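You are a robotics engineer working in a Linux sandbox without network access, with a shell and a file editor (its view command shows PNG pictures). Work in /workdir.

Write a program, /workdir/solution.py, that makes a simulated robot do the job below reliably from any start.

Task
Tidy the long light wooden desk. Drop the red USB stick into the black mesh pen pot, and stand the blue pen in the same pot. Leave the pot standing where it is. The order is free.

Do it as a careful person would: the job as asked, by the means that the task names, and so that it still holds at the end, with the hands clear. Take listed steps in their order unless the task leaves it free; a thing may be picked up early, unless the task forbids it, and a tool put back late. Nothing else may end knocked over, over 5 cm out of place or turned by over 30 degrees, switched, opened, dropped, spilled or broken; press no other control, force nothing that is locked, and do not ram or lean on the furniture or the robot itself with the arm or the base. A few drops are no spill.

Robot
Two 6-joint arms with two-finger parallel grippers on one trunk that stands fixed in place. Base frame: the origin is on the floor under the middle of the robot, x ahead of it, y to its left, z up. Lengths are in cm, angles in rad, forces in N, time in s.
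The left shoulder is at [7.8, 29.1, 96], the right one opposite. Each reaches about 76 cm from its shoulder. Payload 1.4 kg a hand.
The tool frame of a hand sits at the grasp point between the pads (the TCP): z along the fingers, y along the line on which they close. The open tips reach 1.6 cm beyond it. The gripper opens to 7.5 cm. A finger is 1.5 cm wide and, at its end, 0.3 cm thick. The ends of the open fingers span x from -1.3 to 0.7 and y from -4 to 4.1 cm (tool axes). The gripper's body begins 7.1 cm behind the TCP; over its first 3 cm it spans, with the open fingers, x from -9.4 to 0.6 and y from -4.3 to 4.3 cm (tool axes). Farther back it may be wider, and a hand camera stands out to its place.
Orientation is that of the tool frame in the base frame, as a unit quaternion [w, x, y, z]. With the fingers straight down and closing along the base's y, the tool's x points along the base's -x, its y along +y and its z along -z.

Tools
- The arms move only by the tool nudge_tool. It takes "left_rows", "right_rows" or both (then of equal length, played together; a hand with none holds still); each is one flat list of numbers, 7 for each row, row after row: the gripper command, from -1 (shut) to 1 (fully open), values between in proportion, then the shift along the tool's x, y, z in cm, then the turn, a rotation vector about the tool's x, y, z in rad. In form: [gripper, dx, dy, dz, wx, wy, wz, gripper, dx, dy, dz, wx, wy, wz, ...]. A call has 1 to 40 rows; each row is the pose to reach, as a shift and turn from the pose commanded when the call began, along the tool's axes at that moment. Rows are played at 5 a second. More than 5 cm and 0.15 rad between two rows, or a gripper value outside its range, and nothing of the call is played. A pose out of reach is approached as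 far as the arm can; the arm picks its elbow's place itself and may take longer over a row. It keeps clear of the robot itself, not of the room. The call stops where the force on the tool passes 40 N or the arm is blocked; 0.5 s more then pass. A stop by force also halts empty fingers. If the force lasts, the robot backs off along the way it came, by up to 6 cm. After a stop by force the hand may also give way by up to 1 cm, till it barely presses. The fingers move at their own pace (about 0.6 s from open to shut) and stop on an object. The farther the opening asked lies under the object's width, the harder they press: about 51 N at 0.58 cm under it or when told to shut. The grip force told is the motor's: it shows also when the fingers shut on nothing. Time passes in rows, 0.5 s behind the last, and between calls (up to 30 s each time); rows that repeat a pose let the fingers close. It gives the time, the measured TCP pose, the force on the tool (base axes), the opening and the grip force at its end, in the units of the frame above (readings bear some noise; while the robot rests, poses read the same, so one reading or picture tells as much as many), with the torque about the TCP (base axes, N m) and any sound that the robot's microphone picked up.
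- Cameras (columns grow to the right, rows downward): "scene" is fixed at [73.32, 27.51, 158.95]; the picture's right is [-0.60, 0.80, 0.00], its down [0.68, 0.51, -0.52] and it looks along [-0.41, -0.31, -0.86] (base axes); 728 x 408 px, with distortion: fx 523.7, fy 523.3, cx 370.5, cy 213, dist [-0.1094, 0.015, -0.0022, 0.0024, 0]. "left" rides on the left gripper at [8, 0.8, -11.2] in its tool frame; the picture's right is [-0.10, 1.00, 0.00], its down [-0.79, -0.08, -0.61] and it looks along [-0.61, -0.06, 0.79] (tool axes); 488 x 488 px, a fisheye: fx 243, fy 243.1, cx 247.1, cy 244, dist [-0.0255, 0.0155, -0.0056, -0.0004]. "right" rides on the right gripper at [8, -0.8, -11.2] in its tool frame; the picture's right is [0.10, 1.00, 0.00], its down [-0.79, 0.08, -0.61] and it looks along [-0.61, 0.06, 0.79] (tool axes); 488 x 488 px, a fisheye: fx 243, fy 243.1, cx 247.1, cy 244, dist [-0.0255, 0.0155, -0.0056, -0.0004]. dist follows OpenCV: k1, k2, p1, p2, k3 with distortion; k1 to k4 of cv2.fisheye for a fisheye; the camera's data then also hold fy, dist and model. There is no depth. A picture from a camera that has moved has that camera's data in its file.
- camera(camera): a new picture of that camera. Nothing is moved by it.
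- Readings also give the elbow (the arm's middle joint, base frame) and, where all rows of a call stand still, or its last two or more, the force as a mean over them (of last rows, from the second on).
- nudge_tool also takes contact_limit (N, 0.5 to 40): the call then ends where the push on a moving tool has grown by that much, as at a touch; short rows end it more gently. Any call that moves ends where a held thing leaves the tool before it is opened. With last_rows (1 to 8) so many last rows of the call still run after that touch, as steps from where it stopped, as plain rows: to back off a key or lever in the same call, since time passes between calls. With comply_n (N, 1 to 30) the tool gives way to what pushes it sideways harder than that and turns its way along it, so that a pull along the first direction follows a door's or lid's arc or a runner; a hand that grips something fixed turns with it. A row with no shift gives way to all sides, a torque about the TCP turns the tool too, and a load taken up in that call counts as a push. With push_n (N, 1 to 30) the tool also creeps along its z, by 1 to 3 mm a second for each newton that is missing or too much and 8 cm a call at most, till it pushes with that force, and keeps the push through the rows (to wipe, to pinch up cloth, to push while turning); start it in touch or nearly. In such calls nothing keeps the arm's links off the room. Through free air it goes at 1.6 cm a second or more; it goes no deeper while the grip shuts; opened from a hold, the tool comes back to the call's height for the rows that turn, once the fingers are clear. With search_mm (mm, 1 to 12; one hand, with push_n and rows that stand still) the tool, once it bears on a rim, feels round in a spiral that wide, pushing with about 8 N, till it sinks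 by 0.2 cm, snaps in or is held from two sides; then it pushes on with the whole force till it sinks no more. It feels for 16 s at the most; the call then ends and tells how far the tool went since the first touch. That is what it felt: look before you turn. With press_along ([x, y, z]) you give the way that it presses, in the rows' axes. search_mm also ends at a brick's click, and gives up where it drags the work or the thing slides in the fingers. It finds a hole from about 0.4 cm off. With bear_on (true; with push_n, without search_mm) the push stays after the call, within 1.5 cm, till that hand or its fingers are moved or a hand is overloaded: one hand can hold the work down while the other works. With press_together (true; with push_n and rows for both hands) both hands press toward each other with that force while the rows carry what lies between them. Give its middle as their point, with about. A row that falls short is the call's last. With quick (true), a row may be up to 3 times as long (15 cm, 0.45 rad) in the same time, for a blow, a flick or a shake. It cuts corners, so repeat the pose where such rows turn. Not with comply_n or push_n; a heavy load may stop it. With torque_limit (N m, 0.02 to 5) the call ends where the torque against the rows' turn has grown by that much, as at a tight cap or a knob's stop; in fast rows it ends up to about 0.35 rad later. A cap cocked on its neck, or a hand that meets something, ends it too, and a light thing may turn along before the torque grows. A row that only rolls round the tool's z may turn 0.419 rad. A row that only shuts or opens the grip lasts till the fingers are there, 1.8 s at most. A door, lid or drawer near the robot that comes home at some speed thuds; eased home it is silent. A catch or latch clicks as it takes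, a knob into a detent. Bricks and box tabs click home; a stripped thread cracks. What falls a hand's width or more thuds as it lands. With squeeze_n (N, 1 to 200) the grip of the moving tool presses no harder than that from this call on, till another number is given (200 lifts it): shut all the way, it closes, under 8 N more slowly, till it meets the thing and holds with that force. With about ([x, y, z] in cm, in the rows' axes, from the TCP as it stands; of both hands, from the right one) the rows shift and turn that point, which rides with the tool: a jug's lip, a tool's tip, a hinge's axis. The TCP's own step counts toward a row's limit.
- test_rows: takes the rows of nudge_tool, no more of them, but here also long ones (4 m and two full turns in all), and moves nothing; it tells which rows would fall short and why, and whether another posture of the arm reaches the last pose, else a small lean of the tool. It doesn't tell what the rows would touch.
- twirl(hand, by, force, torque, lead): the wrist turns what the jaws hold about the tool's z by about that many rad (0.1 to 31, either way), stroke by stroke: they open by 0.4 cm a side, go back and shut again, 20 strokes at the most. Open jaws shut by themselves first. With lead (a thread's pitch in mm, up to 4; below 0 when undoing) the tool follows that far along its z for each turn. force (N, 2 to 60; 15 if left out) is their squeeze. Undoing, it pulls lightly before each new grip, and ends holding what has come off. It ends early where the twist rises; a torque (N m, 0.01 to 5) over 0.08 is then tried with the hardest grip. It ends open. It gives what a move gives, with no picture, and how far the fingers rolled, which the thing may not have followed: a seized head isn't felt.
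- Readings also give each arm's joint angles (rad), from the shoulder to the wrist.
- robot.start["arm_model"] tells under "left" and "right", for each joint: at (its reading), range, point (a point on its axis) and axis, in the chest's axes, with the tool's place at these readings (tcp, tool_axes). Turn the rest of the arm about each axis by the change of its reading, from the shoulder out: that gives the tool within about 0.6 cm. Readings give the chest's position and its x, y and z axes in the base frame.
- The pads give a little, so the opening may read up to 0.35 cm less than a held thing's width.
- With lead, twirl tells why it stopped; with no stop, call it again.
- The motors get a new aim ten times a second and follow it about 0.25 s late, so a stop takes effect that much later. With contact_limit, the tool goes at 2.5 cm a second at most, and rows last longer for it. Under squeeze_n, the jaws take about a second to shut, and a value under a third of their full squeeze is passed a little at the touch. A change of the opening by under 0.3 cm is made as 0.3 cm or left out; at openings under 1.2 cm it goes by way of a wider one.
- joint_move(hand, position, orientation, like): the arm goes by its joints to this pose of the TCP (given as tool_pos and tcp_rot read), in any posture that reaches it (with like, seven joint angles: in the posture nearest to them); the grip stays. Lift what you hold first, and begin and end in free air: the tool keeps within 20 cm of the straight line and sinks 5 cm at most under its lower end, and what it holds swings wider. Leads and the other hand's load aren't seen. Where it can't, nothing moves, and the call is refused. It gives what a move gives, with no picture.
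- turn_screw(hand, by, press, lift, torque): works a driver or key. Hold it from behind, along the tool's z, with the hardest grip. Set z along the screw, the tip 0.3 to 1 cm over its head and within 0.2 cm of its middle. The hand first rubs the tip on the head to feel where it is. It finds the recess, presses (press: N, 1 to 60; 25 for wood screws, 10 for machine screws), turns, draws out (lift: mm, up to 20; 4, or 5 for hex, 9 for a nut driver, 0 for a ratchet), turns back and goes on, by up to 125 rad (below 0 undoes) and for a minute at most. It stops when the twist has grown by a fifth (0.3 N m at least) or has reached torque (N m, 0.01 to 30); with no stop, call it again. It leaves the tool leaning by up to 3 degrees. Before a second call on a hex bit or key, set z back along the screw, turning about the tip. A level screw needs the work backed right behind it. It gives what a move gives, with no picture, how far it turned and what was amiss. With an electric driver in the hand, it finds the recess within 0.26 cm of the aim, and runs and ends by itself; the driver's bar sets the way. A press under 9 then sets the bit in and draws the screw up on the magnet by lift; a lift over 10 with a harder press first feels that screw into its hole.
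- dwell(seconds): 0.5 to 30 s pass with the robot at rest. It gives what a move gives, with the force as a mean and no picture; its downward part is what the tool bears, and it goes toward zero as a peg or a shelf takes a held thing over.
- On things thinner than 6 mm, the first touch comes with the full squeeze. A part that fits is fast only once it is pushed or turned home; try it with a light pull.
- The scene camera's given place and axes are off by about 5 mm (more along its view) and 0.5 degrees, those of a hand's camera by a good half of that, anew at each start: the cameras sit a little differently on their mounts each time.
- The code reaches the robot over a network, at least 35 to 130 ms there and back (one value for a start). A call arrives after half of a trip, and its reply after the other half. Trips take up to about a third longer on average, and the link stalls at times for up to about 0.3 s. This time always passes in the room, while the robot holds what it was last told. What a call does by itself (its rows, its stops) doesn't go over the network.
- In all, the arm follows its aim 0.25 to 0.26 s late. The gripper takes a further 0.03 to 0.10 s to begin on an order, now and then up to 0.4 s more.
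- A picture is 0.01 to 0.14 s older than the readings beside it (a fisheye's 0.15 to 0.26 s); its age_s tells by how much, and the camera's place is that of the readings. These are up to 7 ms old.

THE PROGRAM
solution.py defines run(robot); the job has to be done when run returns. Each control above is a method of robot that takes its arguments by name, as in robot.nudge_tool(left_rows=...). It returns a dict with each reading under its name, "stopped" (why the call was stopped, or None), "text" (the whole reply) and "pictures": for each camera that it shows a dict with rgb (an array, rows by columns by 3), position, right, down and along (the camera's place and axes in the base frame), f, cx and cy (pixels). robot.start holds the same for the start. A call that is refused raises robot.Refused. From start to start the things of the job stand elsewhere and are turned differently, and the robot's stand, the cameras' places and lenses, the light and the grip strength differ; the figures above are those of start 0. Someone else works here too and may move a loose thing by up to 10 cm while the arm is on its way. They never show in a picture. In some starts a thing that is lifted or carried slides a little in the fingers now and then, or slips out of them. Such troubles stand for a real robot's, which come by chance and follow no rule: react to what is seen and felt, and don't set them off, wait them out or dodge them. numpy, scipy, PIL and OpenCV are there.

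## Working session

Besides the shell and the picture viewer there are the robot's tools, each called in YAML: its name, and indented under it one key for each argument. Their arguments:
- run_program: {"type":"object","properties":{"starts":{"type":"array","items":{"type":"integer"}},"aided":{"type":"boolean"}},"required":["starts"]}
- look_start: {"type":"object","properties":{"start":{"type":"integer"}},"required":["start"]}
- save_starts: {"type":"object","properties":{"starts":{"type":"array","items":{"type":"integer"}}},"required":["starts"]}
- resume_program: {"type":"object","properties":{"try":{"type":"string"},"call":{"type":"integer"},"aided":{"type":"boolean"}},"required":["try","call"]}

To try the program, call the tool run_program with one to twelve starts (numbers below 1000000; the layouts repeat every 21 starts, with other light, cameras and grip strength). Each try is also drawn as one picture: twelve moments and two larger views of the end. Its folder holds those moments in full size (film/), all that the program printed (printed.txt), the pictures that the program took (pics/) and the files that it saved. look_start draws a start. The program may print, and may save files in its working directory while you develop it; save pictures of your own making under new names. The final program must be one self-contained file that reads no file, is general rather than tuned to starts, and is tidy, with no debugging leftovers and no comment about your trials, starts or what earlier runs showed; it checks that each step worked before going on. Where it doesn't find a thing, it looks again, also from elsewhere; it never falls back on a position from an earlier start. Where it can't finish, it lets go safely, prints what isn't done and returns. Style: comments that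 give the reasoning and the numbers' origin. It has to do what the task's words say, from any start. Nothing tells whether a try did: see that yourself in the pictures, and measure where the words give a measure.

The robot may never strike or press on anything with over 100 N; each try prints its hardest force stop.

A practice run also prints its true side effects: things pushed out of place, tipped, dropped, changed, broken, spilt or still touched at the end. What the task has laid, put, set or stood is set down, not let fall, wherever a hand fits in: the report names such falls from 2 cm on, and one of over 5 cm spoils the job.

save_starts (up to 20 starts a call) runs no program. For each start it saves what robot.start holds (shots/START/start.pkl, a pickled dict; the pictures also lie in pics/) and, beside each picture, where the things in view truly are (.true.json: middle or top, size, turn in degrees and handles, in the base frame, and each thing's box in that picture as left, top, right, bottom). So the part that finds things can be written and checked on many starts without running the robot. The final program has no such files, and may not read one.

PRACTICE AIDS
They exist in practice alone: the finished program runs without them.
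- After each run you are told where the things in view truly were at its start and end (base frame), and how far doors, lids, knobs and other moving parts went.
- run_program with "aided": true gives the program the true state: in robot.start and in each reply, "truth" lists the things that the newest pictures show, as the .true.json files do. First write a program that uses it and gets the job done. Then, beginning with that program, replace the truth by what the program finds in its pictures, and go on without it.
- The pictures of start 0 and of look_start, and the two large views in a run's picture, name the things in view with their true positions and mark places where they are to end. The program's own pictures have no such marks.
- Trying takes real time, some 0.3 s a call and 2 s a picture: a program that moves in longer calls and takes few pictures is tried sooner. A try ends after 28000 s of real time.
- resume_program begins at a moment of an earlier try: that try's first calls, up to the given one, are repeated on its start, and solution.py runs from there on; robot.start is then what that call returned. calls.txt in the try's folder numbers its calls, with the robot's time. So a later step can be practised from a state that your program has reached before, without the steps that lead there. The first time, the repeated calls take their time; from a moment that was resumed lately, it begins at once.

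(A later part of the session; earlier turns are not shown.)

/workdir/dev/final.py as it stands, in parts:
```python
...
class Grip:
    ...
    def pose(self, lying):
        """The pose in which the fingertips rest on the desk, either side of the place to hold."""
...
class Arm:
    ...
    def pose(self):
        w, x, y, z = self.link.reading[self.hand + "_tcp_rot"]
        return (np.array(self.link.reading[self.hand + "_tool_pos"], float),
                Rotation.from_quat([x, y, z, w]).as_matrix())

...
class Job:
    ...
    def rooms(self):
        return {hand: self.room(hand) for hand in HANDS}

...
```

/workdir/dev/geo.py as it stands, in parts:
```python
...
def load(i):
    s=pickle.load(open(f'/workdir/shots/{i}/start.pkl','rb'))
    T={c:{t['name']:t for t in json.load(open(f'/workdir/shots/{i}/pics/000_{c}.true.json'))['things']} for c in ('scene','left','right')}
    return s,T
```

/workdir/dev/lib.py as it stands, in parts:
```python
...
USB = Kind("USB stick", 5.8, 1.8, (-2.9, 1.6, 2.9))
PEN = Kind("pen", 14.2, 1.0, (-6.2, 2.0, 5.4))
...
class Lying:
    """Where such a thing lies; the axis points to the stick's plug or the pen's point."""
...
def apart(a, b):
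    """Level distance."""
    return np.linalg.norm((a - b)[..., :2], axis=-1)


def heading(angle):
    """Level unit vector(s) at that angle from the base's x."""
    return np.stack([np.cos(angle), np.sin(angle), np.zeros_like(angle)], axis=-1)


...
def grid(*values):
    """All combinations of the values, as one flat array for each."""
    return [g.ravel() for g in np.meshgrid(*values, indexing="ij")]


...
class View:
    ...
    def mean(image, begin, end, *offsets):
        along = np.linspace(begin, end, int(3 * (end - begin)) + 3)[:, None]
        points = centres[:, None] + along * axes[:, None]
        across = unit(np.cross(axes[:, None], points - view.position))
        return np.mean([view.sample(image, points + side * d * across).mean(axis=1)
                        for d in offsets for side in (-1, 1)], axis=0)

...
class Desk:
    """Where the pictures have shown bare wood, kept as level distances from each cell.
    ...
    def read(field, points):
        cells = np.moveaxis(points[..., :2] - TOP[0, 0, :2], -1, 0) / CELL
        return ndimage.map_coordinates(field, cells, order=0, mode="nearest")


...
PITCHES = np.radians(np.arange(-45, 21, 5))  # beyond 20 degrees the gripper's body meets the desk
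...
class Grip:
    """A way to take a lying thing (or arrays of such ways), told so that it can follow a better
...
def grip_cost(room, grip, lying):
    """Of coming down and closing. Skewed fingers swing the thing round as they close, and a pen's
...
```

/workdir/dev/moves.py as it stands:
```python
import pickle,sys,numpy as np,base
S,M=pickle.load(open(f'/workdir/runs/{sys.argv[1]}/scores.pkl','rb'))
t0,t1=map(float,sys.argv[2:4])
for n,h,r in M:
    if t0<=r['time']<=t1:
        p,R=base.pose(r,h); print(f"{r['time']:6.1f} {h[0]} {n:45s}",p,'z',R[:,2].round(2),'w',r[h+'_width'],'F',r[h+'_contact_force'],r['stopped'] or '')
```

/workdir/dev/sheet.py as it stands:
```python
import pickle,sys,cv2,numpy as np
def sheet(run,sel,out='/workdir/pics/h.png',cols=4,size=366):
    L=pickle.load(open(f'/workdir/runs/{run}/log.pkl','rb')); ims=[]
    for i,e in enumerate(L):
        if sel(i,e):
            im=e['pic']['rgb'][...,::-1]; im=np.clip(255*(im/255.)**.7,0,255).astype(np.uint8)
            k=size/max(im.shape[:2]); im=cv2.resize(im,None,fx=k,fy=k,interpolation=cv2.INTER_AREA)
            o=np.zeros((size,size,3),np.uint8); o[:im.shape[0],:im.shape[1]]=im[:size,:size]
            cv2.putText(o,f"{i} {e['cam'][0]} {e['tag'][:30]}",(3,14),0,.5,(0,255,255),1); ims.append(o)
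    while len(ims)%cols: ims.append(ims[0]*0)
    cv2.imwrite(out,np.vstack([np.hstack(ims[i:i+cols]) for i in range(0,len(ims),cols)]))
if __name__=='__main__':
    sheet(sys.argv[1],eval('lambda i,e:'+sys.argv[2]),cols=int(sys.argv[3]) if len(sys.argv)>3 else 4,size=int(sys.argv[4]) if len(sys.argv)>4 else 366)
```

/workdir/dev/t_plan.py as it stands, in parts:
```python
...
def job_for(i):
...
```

```bash
cd /workdir/dev && python moves.py 020_start411 0 400 | cut -c1-170 | head -70; python sheet.py 020_start411 "i>=3 and (i<12 or 'pick' in e['tag'])" 4 366
```

```text
   2.2 l travel<rest<survey                            [29.06 26.82 99.11] z [ 0.31 -0.21 -0.93] w 7.51 F [3.0, -1.4, 2.8] 
   4.4 r travel<rest<survey                            [ 29.28 -27.03  99.05] z [ 0.31  0.21 -0.93] w 7.51 F [1.2, -0.7, -0.5] 
   9.0 r travel<go<go_to_pose<hover<pick               [ 53.45 -11.92  84.24] z [ 0.17  0.12 -0.98] w 4.0 F [-13.8, -4.9, -0.3] 
  10.8 r shift<steer<pick                              [ 55.13 -10.77  82.96] z [ 0.19  0.09 -0.98] w 4.0 F [2.3, 1.0, 0.2] 
  12.6 r shift<steer<pick                              [ 55.38 -10.96  74.56] z [ 0.2   0.09 -0.98] w 4.0 F [6.0, 2.2, -0.8] 
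  13.3 r shift<steer<pick                              [ 54.92 -10.95  73.87] z [ 0.19  0.09 -0.98] w 4.0 F [1.2, 0.0, 1.3] 
  15.6 r shift<back_off<recover                        [ 54.13 -10.92  82.92] z [ 0.16  0.08 -0.98] w 4.0 F [6.7, 3.6, -1.6] 
  21.4 r travel<go<look_closely<locate                 [52.03 -8.86 89.81] z [ 0.42  0.25 -0.87] w 4.0 F [-6.6, -2.8, -0.7] 
  22.4 r travel<go<look_closely<locate                 [50.46 -9.14 88.66] z [ 0.41  0.25 -0.88] w 4.0 F [8.6, 4.0, -0.2] 
  23.4 r travel<go<look_closely<locate                 [50.47 -9.16 88.63] z [ 0.41  0.25 -0.88] w 4.0 F [1.4, 1.2, -1.6] 
  24.4 r travel<go<look_closely<locate                 [50.48 -9.17 88.76] z [ 0.41  0.25 -0.88] w 4.0 F [3.3, 1.1, -0.2] 
  25.3 r travel<go<look_closely<locate                 [50.5  -9.12 88.92] z [ 0.41  0.25 -0.88] w 4.0 F [5.7, 2.5, -0.7] 
  26.3 r travel<go<look_closely<locate                 [50.5  -9.12 88.92] z [ 0.41  0.25 -0.88] w 4.0 F [4.7, 1.4, 0.3] 
  27.3 r travel<go<look_closely<locate                 [50.5  -9.12 88.92] z [ 0.41  0.25 -0.88] w 4.0 F [5.1, 2.4, -0.5] 
  28.3 r travel<go<look_closely<locate                 [50.5  -9.12 88.92] z [ 0.41  0.25 -0.88] w 4.0 F [5.2, 2.1, -0.4] 
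  29.3 r travel<go<look_closely<locate                 [50.5  -9.12 88.92] z [ 0.41  0.25 -0.88] w 4.0 F [4.2, 1.9, -0.7] 
  30.4 r travel<go<look_closely<locate                 [50.5  -9.1  88.91] z [ 0.41  0.25 -0.88] w 4.0 F [-0.2, -0.4, -1.1] 
  31.4 r travel<go<look_closely<locate                 [50.5  -9.11 88.92] z [ 0.41  0.25 -0.88] w 4.0 F [1.9, 0.9, -0.8] 
  34.6 r travel<rest<withdraw                          [ 29.45 -26.67  99.09] z [ 0.32  0.21 -0.92] w 4.0 F [1.2, 0.8, 0.7] 
  38.7 l travel<go<go_to_pose<hover<pick               [58.2  16.38 84.32] z [ 0.21 -0.21 -0.96] w 3.22 F [7.1, -1.7, 1.6] 
  45.8 l travel<go<go_to_pose<hover<pick               [47.85 19.48 95.37] z [ 0.21 -0.28 -0.94] w 3.22 F [-9.7, 2.2, -2.4] 
  49.0 l travel<go<go_to_pose<hover<pick               [59.75 16.59 84.58] z [ 0.14 -0.33 -0.93] w 3.22 F [-0.2, 0.6, 1.8] 
  50.8 l shift<steer<pick                              [60.65 16.43 82.63] z [ 0.14 -0.33 -0.93] w 3.22 F [-8.0, 1.0, 0.1] 
  52.5 l shift<steer<pick                              [61.15 16.08 74.69] z [ 0.14 -0.33 -0.93] w 3.22 F [-8.9, 0.8, 2.3] 
  53.3 l shift<steer<pick                              [60.26 16.19 73.26] z [ 0.12 -0.33 -0.94] w 3.22 F [11.7, -0.1, -3.4] 
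  54.0 l shift<steer<pick                              [60.92 16.15 74.64] z [ 0.13 -0.33 -0.94] w 3.22 F [-11.1, 0.7, 1.7] 
  55.0 l shift<steer<pick                              [59.77 16.76 73.27] z [ 0.1  -0.33 -0.94] w 3.22 F [7.5, -0.2, -3.3] 
  55.8 l shift<steer<pick                              [60.43 16.92 74.68] z [ 0.11 -0.33 -0.94] w 3.22 F [-6.6, -0.2, 0.1] 
  57.2 l shift<touch_down<pick                         [60.89 16.89 74.05] z [ 0.13 -0.33 -0.94] w 3.22 F [-10.2, -0.1, 3.0] 
  57.9 l shift<sink<touch_down<pick                    [60.97 16.88 73.54] z [ 0.13 -0.33 -0.94] w 3.22 F [-8.0, -0.6, 2.0] 
  58.7 l shift<sink<touch_down<pick                    [61.09 16.81 73.37] z [ 0.14 -0.33 -0.93] w 3.22 F [0.2, 0.1, 0.8] 
  59.4 l shift<sink<touch_down<pick                    [61.2  16.82 73.11] z [ 0.14 -0.33 -0.93] w 3.22 F [-1.2, -0.3, 2.0] 
  60.2 l shift<sink<touch_down<pick                    [61.19 16.81 73.06] z [ 0.14 -0.33 -0.93] w 3.22 F [-7.4, 1.0, 4.2] 
  61.0 l shift<sink<touch_down<pick                    [61.26 16.75 73.  ] z [ 0.14 -0.34 -0.93] w 3.22 F [-10.9, 0.6, 5.5] 
  64.1 l set_opening<close<pick                        [61.14 16.95 72.19] z [ 0.14 -0.34 -0.93] w 0.0 F [-4.4, 0.3, 1.7] 
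  65.5 l set_opening<close<pick                        [61.14 16.95 72.19] z [ 0.14 -0.34 -0.93] w 0.0 F [-3.9, -0.2, 2.3] 
  67.5 l set_opening<let_go<pick                       [61.2  16.96 72.22] z [ 0.14 -0.34 -0.93] w 1.29 F [-0.2, 0.3, 0.1] 
  70.0 l shift<back_off<recover                        [60.5  16.96 82.85] z [ 0.11 -0.33 -0.94] w 1.29 F [5.2, 0.5, -2.1] 
  75.5 l travel<go<look_closely<locate                 [30.37 26.32 99.38] z [ 0.3  -0.22 -0.93] w 1.29 F [3.5, -0.6, 3.9] 
  78.7 l travel<go<look_closely<locate                 [52.92 17.8  89.94] z [ 0.43 -0.25 -0.87] w 1.29 F [-8.7, 2.1, -1.1] 
  86.3 l travel<go<go_to_pose<hover<pick               [55.27 16.46 89.1 ] z [ 0.19 -0.3  -0.94] w 3.18 F [1.2, -0.3, -0.2] 
  88.1 l travel<go<go_to_pose<hover<pick               [59.   15.34 84.32] z [ 0.17 -0.31 -0.94] w 3.18 F [-12.0, 1.3, 0.7] 
  89.8 l shift<steer<pick                              [60.15 15.46 83.03] z [ 0.17 -0.31 -0.93] w 3.18 F [-14.2, 0.0, 1.4] 
  91.6 l shift<steer<pick                              [60.28 15.84 74.36] z [ 0.16 -0.31 -0.94] w 3.18 F [-6.2, 0.2, 2.1] 
  92.6 l shift<steer<pick                              [59.57 16.57 73.35] z [ 0.15 -0.31 -0.94] w 3.18 F [7.0, -0.9, -2.4] 
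  93.4 l shift<steer<pick                              [59.66 16.57 73.85] z [ 0.14 -0.31 -0.94] w 3.18 F [-1.9, 0.0, -1.5] 
  94.2 l shift<steer<pick                              [60.   16.5  74.53] z [ 0.14 -0.31 -0.94] w 3.18 F [-5.3, 0.2, -1.0] 
  95.5 l shift<touch_down<pick                         [60.39 16.49 73.8 ] z [ 0.16 -0.31 -0.94] w 3.18 F [-4.2, -0.7, 2.4] 
  96.3 l shift<sink<touch_down<pick                    [60.34 16.46 73.31] z [ 0.16 -0.31 -0.94] w 3.18 F [-5.2, -0.3, 2.4] 
  97.0 l shift<sink<touch_down<pick                    [60.35 16.45 73.09] z [ 0.16 -0.31 -0.94] w 3.18 F [-7.0, 1.0, 2.3] 
  97.8 l shift<sink<touch_down<pick                    [60.44 16.43 73.04] z [ 0.16 -0.32 -0.93] w 3.18 F [-7.7, 0.8, 3.8] 
  98.5 l shift<sink<touch_down<pick                    [60.56 16.41 73.04] z [ 0.16 -0.33 -0.93] w 3.22 F [-4.8, 0.1, 3.3] 
 101.7 l set_opening<close<pick                        [60.66 16.48 72.38] z [ 0.16 -0.32 -0.93] w 0.0 F [-4.8, 0.1, 2.1] 
 103.0 l set_opening<close<pick                        [60.66 16.48 72.38] z [ 0.16 -0.32 -0.93] w 0.0 F [-5.2, 0.6, 2.3] 
 105.0 l set_opening<let_go<pick                       [60.67 16.45 72.43] z [ 0.16 -0.32 -0.93] w 1.29 F [0.8, 0.1, 0.2] 
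 107.2 l shift<back_off<recover                        [60.18 16.5  82.8 ] z [ 0.14 -0.32 -0.94] w 1.29 F [-0.5, 0.2, -1.9] 
 112.8 l travel<go<look_closely<locate                 [31.78 25.6  99.45] z [ 0.31 -0.23 -0.92] w 1.29 F [3.1, -1.2, 2.1] 
 116.1 l travel<go<look_closely<locate                 [52.46 17.77 89.71] z [ 0.43 -0.25 -0.87] w 1.29 F [-6.0, 1.7, -0.3] 
 123.5 l travel<go<go_to_pose<hover<pick               [53.39 16.39 91.35] z [ 0.16 -0.29 -0.94] w 3.18 F [1.4, 0.6, 0.1] 
 125.8 l travel<go<go_to_pose<hover<pick               [58.89 14.85 84.1 ] z [ 0.11 -0.32 -0.94] w 3.18 F [-8.5, 2.2, 0.1] 
 127.6 l shift<steer<pick                              [60.09 14.94 83.03] z [ 0.12 -0.32 -0.94] w 3.18 F [-10.3, 0.6, -0.7] 
 129.3 l shift<steer<pick                              [60.26 14.83 74.82] z [ 0.12 -0.33 -0.94] w 3.18 F [-1.9, -0.4, 1.6] 
 130.4 l shift<steer<pick                              [59.77 15.51 73.92] z [ 0.11 -0.32 -0.94] w 3.18 F [2.0, -0.6, 1.1] 
 131.6 l shift<touch_down<pick                         [59.64 15.61 72.41] z [ 0.11 -0.32 -0.94] w 3.18 F [-3.2, -1.0, 2.3] 
 132.3 l shift<sink<touch_down<pick                    [59.76 15.62 72.14] z [ 0.11 -0.32 -0.94] w 3.18 F [0.1, -0.9, 1.9] 
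 133.1 l shift<sink<touch_down<pick                    [59.77 15.59 72.06] z [ 0.11 -0.32 -0.94] w 3.18 F [-4.2, 0.2, 3.4] 
 133.8 l shift<sink<touch_down<pick                    [59.75 15.54 72.03] z [ 0.11 -0.33 -0.94] w 3.18 F [-10.2, 1.5, 5.8] 
 137.1 l set_opening<close<pick                        [60.18 15.45 72.08] z [ 0.12 -0.34 -0.93] w 0.89 F [-5.6, 0.3, 3.4] 
 138.4 l set_opening<close<pick                        [60.16 15.45 72.08] z [ 0.12 -0.34 -0.93] w 0.81 F [-6.7, 1.5, 4.9] 
 140.8 l shift<pick                                    [57.25 16.69 82.78] z [ 0.08 -0.33 -0.94] w 0.81 F [3.1, -0.7, -1.4] 
```

View /workdir/pics/h.png

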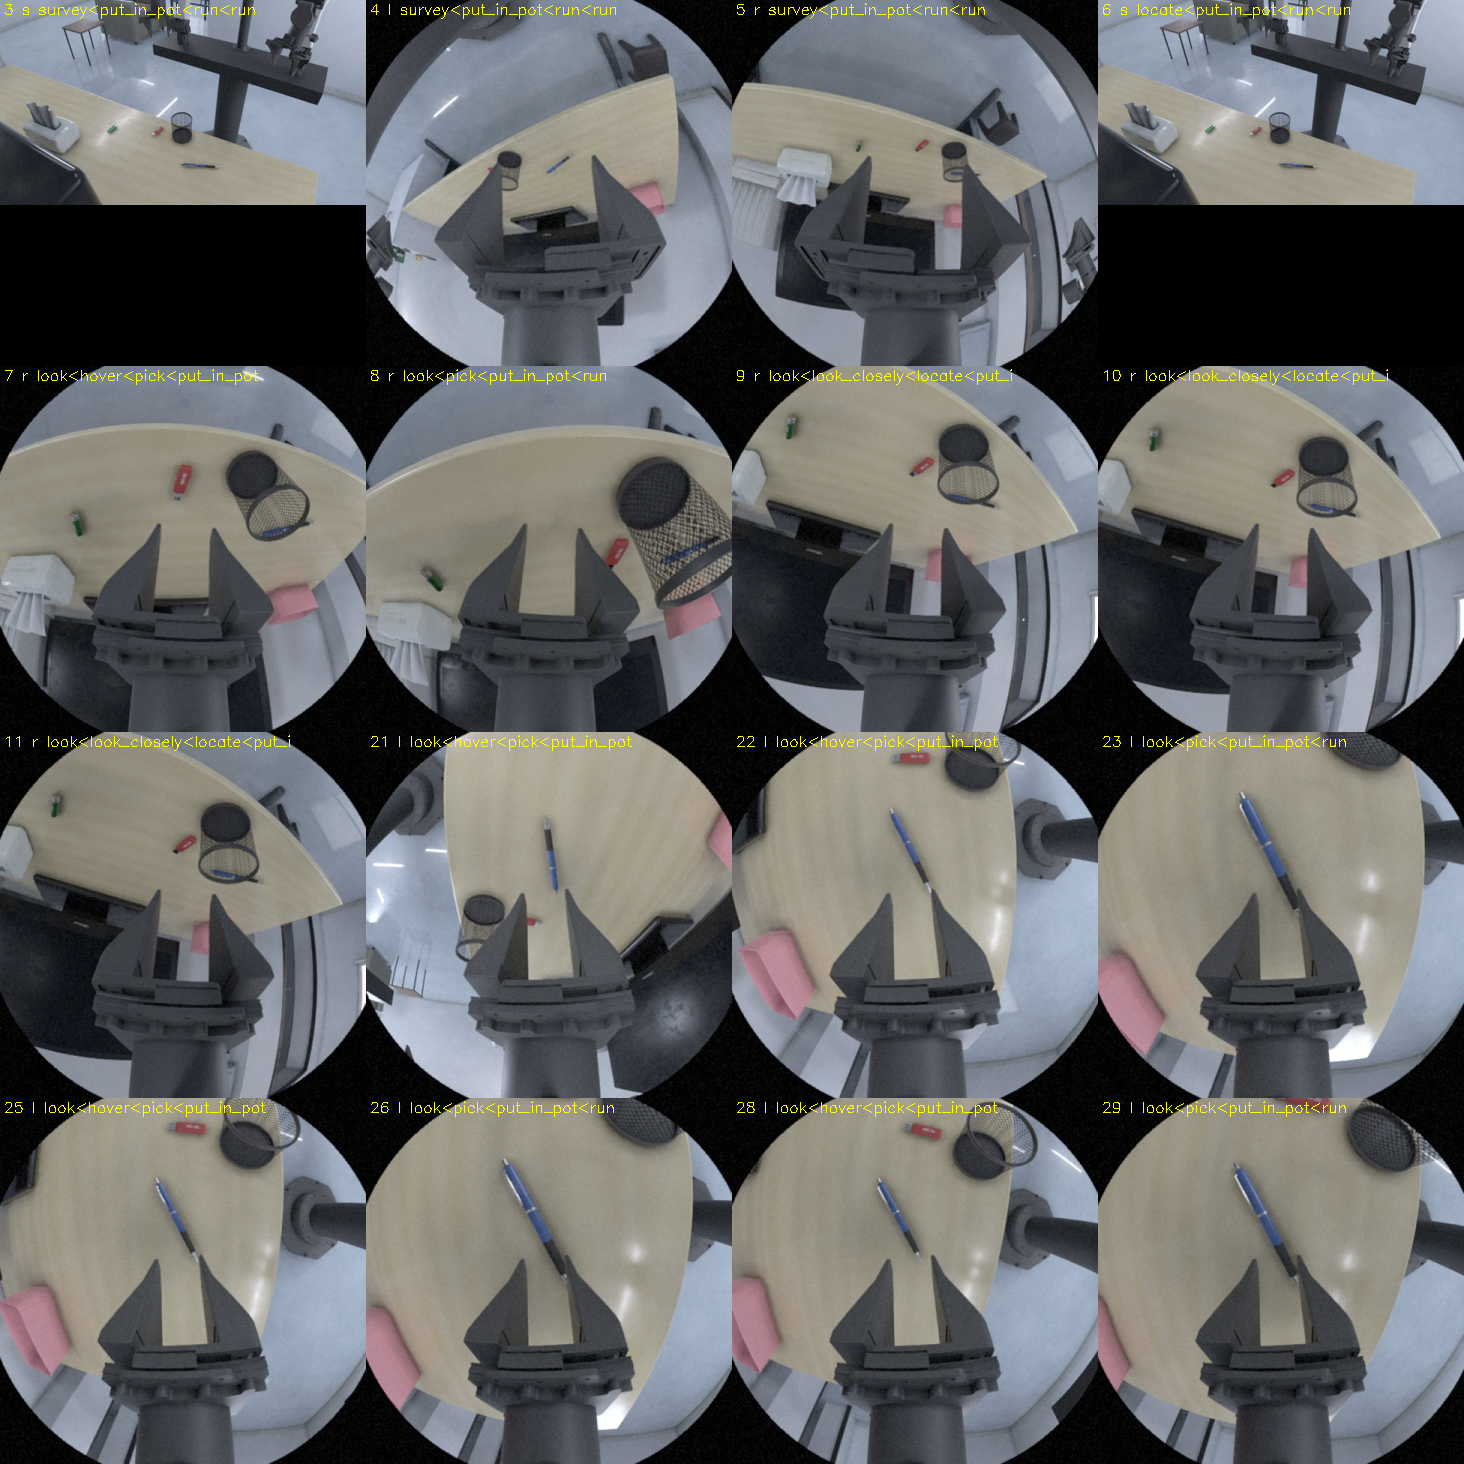

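```bash
cd /workdir/dev && cat > t_none.py <<'EOF'
from t_plan import *
from multiprocessing import Pool
def feas(rs,ly,skews,slides):
    sense,*ways=grid([1,-1],PITCHES,np.radians(np.arange(-18,19,6)),np.radians(skews),slides)
    ev=Grip(np.outer(sense,ly.axis),*ways)
    return min(grip_cost(r,ev,ly).min() for r in rs.values())
def f(i):
    j,T=job_for(i); rs=j.rooms(); rng=np.random.default_rng(i); out=[]
    for k,n in ((USB,'usb stick'),(PEN,'pen')):
        for mode in ('moved','by pot'):
            c=0
            while c<14:
                if mode=='moved': ly=Lying(k,np.array(T[n]['centre'])+rng.uniform(7,10)*heading(rng.uniform(0,6.3)),heading(np.radians(T[n]['yaw'])))
                else: ly=Lying(k,np.array([*j.pot[:2],70.5])+rng.uniform(5,13)*heading(rng.uniform(0,6.3)),heading(rng.uniform(0,6.3)))
                pts=ly.points
                if (apart(pts,j.pot)<4+k.width/2+.2).any(): continue
                if (Desk.read(j.desk.to_edge,pts)<=0).mean()>.3: continue
                c+=1
                sl=[0,4.8,9.6] if k is PEN else [0]
                a=feas(rs,ly,[0,20,-20],sl)
                b=a if a<3 else min(a,feas(rs,ly,[40,-40],sl))
                d=b if b<3 else min(b,feas(rs,ly,[60,-60],sl))
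                out.append((i,k.name,mode,(ly.centre-j.pot)[:2].round(1).tolist(),round(float(np.degrees(np.arctan2(ly.axis[1],ly.axis[0])))),round(float(apart(pts,j.pot).min()-4),1),round(float(a),1),round(float(b),1),round(float(d),1)))
    return out
if __name__=='__main__':
    R=sum(Pool().map(f,range(21)),[])
    for k in(USB,PEN):
      for mode in ('moved','by pot'):
        rs=[r for r in R if r[1]==k.name and r[2]==mode]; print(k.name,mode,len(rs),'none',[sum(r[c]>=100 for r in rs) for c in (6,7,8)],'>3',[sum(r[c]>=3 for r in rs) for c in (6,7,8)])
        for r in rs:
            if r[6]>=100: print('  ',r)
EOF
time timeout 575 python t_none.py
```

```text
USB stick moved 294 none [3, 1, 1] >3 [7, 5, 5]
   (8, 'USB stick', 'moved', [7.1, -4.3], -24, 1.4, 101.4, 0.1, 0.1)
   (8, 'USB stick', 'moved', [-2.2, -5.7], -24, 2.1, 101.8, 101.1, 100.8)
   (10, 'USB stick', 'moved', [4.7, -7.9], -39, 2.6, 102.7, 0.9, 0.9)
USB stick by pot 294 none [29, 27, 27] >3 [38, 36, 36]
   (0, 'USB stick', 'by pot', [-4.5, 3.0], 72, 1.2, 103.0, 103.0, 103.0)
   (0, 'USB stick', 'by pot', [-5.0, -2.8], 108, 1.6, 101.7, 101.5, 100.6)
   (1, 'USB stick', 'by pot', [-3.4, -4.3], -52, 1.3, 102.9, 102.9, 102.9)
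   (1, 'USB stick', 'by pot', [5.7, 3.2], -51, 2.4, 100.9, 100.8, 100.6)
   (1, 'USB stick', 'by pot', [-2.4, -4.6], -28, 1.2, 103.3, 103.3, 103.3)
   (2, 'USB stick', 'by pot', [-1.5, -5.1], 165, 1.3, 103.3, 103.3, 103.3)
   (2, 'USB stick', 'by pot', [2.6, -4.4], 36, 1.1, 103.0, 103.0, 103.0)
   (4, 'USB stick', 'by pot', [8.7, -2.3], -34, 2.3, 235.4, 235.4, 235.4)
   (4, 'USB stick', 'by pot', [8.1, 3.9], -107, 3.4, 235.4, 235.4, 216.7)
   (4, 'USB stick', 'by pot', [-2.9, -5.2], 176, 1.3, 101.8, 101.7, 101.6)
   (7, 'USB stick', 'by pot', [4.9, -4.2], -128, 2.4, 100.9, 100.7, 100.5)
   (8, 'USB stick', 'by pot', [-0.3, 6.1], 23, 1.7, 103.8, 101.0, 100.6)
   (8, 'USB stick', 'by pot', [2.5, 5.7], 123, 1.2, 101.6, 100.7, 100.4)
   (9, 'USB stick', 'by pot', [1.4, -6.3], -165, 2.4, 100.9, 100.7, 100.4)
   (9, 'USB stick', 'by pot', [7.5, 2.7], 45, 1.5, 205.4, 102.2, 102.2)
   (11, 'USB stick', 'by pot', [-4.4, -3.2], -37, 1.2, 101.9, 101.7, 100.6)
   (11, 'USB stick', 'by pot', [5.7, 0.6], 106, 1.7, 103.2, 103.2, 103.2)
   (13, 'USB stick', 'by pot', [-5.3, -1.9], 128, 1.4, 102.5, 102.5, 101.4)
   (14, 'USB stick', 'by pot', [-7.5, 0.1], 142, 1.5, 103.1, 102.3, 102.3)
   (15, 'USB stick', 'by pot', [-4.0, -4.1], 126, 1.6, 102.0, 101.6, 100.8)
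   (17, 'USB stick', 'by pot', [0.0, 5.7], 2, 1.7, 102.5, 102.5, 101.7)
   (18, 'USB stick', 'by pot', [-9.6, 7.2], -45, 5.2, 101.7, 0.1, 0.1)
   (18, 'USB stick', 'by pot', [6.0, 0.6], 69, 1.3, 102.1, 102.1, 100.5)
   (19, 'USB stick', 'by pot', [8.8, 2.1], -175, 2.2, 101.5, 0.4, 0.4)
   (19, 'USB stick', 'by pot', [5.3, 2.2], -61, 1.7, 102.5, 102.5, 102.5)
   (19, 'USB stick', 'by pot', [-1.0, -6.1], 159, 2.0, 101.2, 100.7, 100.3)
   (19, 'USB stick', 'by pot', [-2.7, -5.3], -24, 1.9, 101.6, 101.5, 100.9)
   (20, 'USB stick', 'by pot', [5.7, -0.5], 105, 1.4, 103.1, 103.1, 103.1)
   (20, 'USB stick', 'by pot', [5.1, -2.3], 72, 1.5, 102.2, 102.2, 101.0)
pen moved 294 none [4, 3, 3] >3 [4, 3, 3]
   (3, 'pen', 'moved', [-23.5, 11.2], -8, 15.4, 101.4, 0.4, 0.4)
   (5, 'pen', 'moved', [-21.6, 29.9], 118, 25.9, 101.4, 101.4, 101.4)
   (5, 'pen', 'moved', [-21.1, 14.0], 118, 15.4, 101.0, 101.0, 101.0)
   (5, 'pen', 'moved', [-22.0, 29.4], 118, 25.8, 101.9, 101.9, 101.9)
pen by pot 294 none [3, 2, 2] >3 [5, 3, 3]
   (0, 'pen', 'by pot', [8.3, -1.7], -157, 0.8, 114.8, 114.8, 110.6)
   (12, 'pen', 'by pot', [3.6, 3.6], -27, 0.9, 101.2, 101.2, 100.7)
   (18, 'pen', 'by pot', [-5.1, 1.7], 48, 0.9, 102.0, 0.5, 0.5)
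real	2m39.934s
user	4m36.697s
sys	0m3.205s
```

```bash
cd /workdir/dev && cat > t_drift.py <<'EOF'
import pickle,glob,sys,numpy as np,base,os
from final import *
A=[]
for d in sorted(glob.glob('/workdir/runs/'+sys.argv[1])):
    if not os.path.exists(d+'/scores.pkl'): continue
    S,M=pickle.load(open(d+'/scores.pkl','rb')); last=None; td=None; cl=None;ns=0
    for n,h,r in M+[('','left',None)]:
        if n.startswith('shift<steer<pick'): last=base.pose(r,h); td=None; ns+=1
        elif 'touch_down<pick' in n: td=base.pose(r,h)
        elif n.startswith('set_opening<pick') or n.startswith('set_opening<close'): cl=(base.pose(r,h),r[h+'_width'])
        elif cl is not None and td is not None:
            dr=(td[0]-last[0])*[1,1,0]; y=td[1][:,1]; x=td[1][:,0]
            A.append((dr@x,dr@y,cl[1],np.degrees(np.arcsin(y[2])),cl[0][0][2]-td[0][2],ns))
            if cl[1]<.5 or abs(dr@y)>.55: print(d[-12:],h,td[0].round(1),np.round(A[-1],2))
            cl=None; ns=0
A=np.array(A); print(len(A),'misses',(A[:,2]<.5).sum()); print(np.percentile(abs(A[:,:2]),[50,90,99,100],axis=0))
EOF
python t_drift.py '0[12][0-9]*'
```

```text
013_start149 left [41.  10.2 71.6] [-0.32 -0.56  1.72 -0.52 -0.01  6.  ]
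014_start161 left [51.3 -2.3 72.5] [ 0.18 -0.57  1.73 -6.53 -0.06  4.  ]
015_start220 right [40.7  3.8 71.7] [0.09 0.61 0.78 0.22 0.01 4.  ]
016_start229 right [ 60.2 -15.8  72.2] [ -0.06  -0.65   1.76 -13.49  -0.06   6.  ]
018_start312 right [ 45.1 -22.8  71.5] [-0.56 -0.6   1.71 -0.11 -0.02  4.  ]
018_start316 right [50.1  7.2 72.1] [-8.000e-02  1.000e-02  0.000e+00 -1.798e+01  1.900e-01  6.000e+00]
018_start318 right [54.3 -8.5 71.7] [-0.16  0.67  1.66  0.74 -0.01  6.  ]
018_start337 right [49.6  6.7 72. ] [ -0.04   0.08   0.   -17.96   0.22   5.  ]
020_start411 left [61.3 16.8 73. ] [ 0.2  -0.81  0.   -6.9  -0.81  9.  ]
020_start411 left [60.6 16.4 73. ] [ 0.16 -0.53  0.   -6.33 -0.66  5.  ]
237 misses 4
[[0.07994333 0.0992968 ]
 [0.23203487 0.4035551 ]
 [0.43187412 0.63339693]
 [0.55806184 0.80526797]]
```

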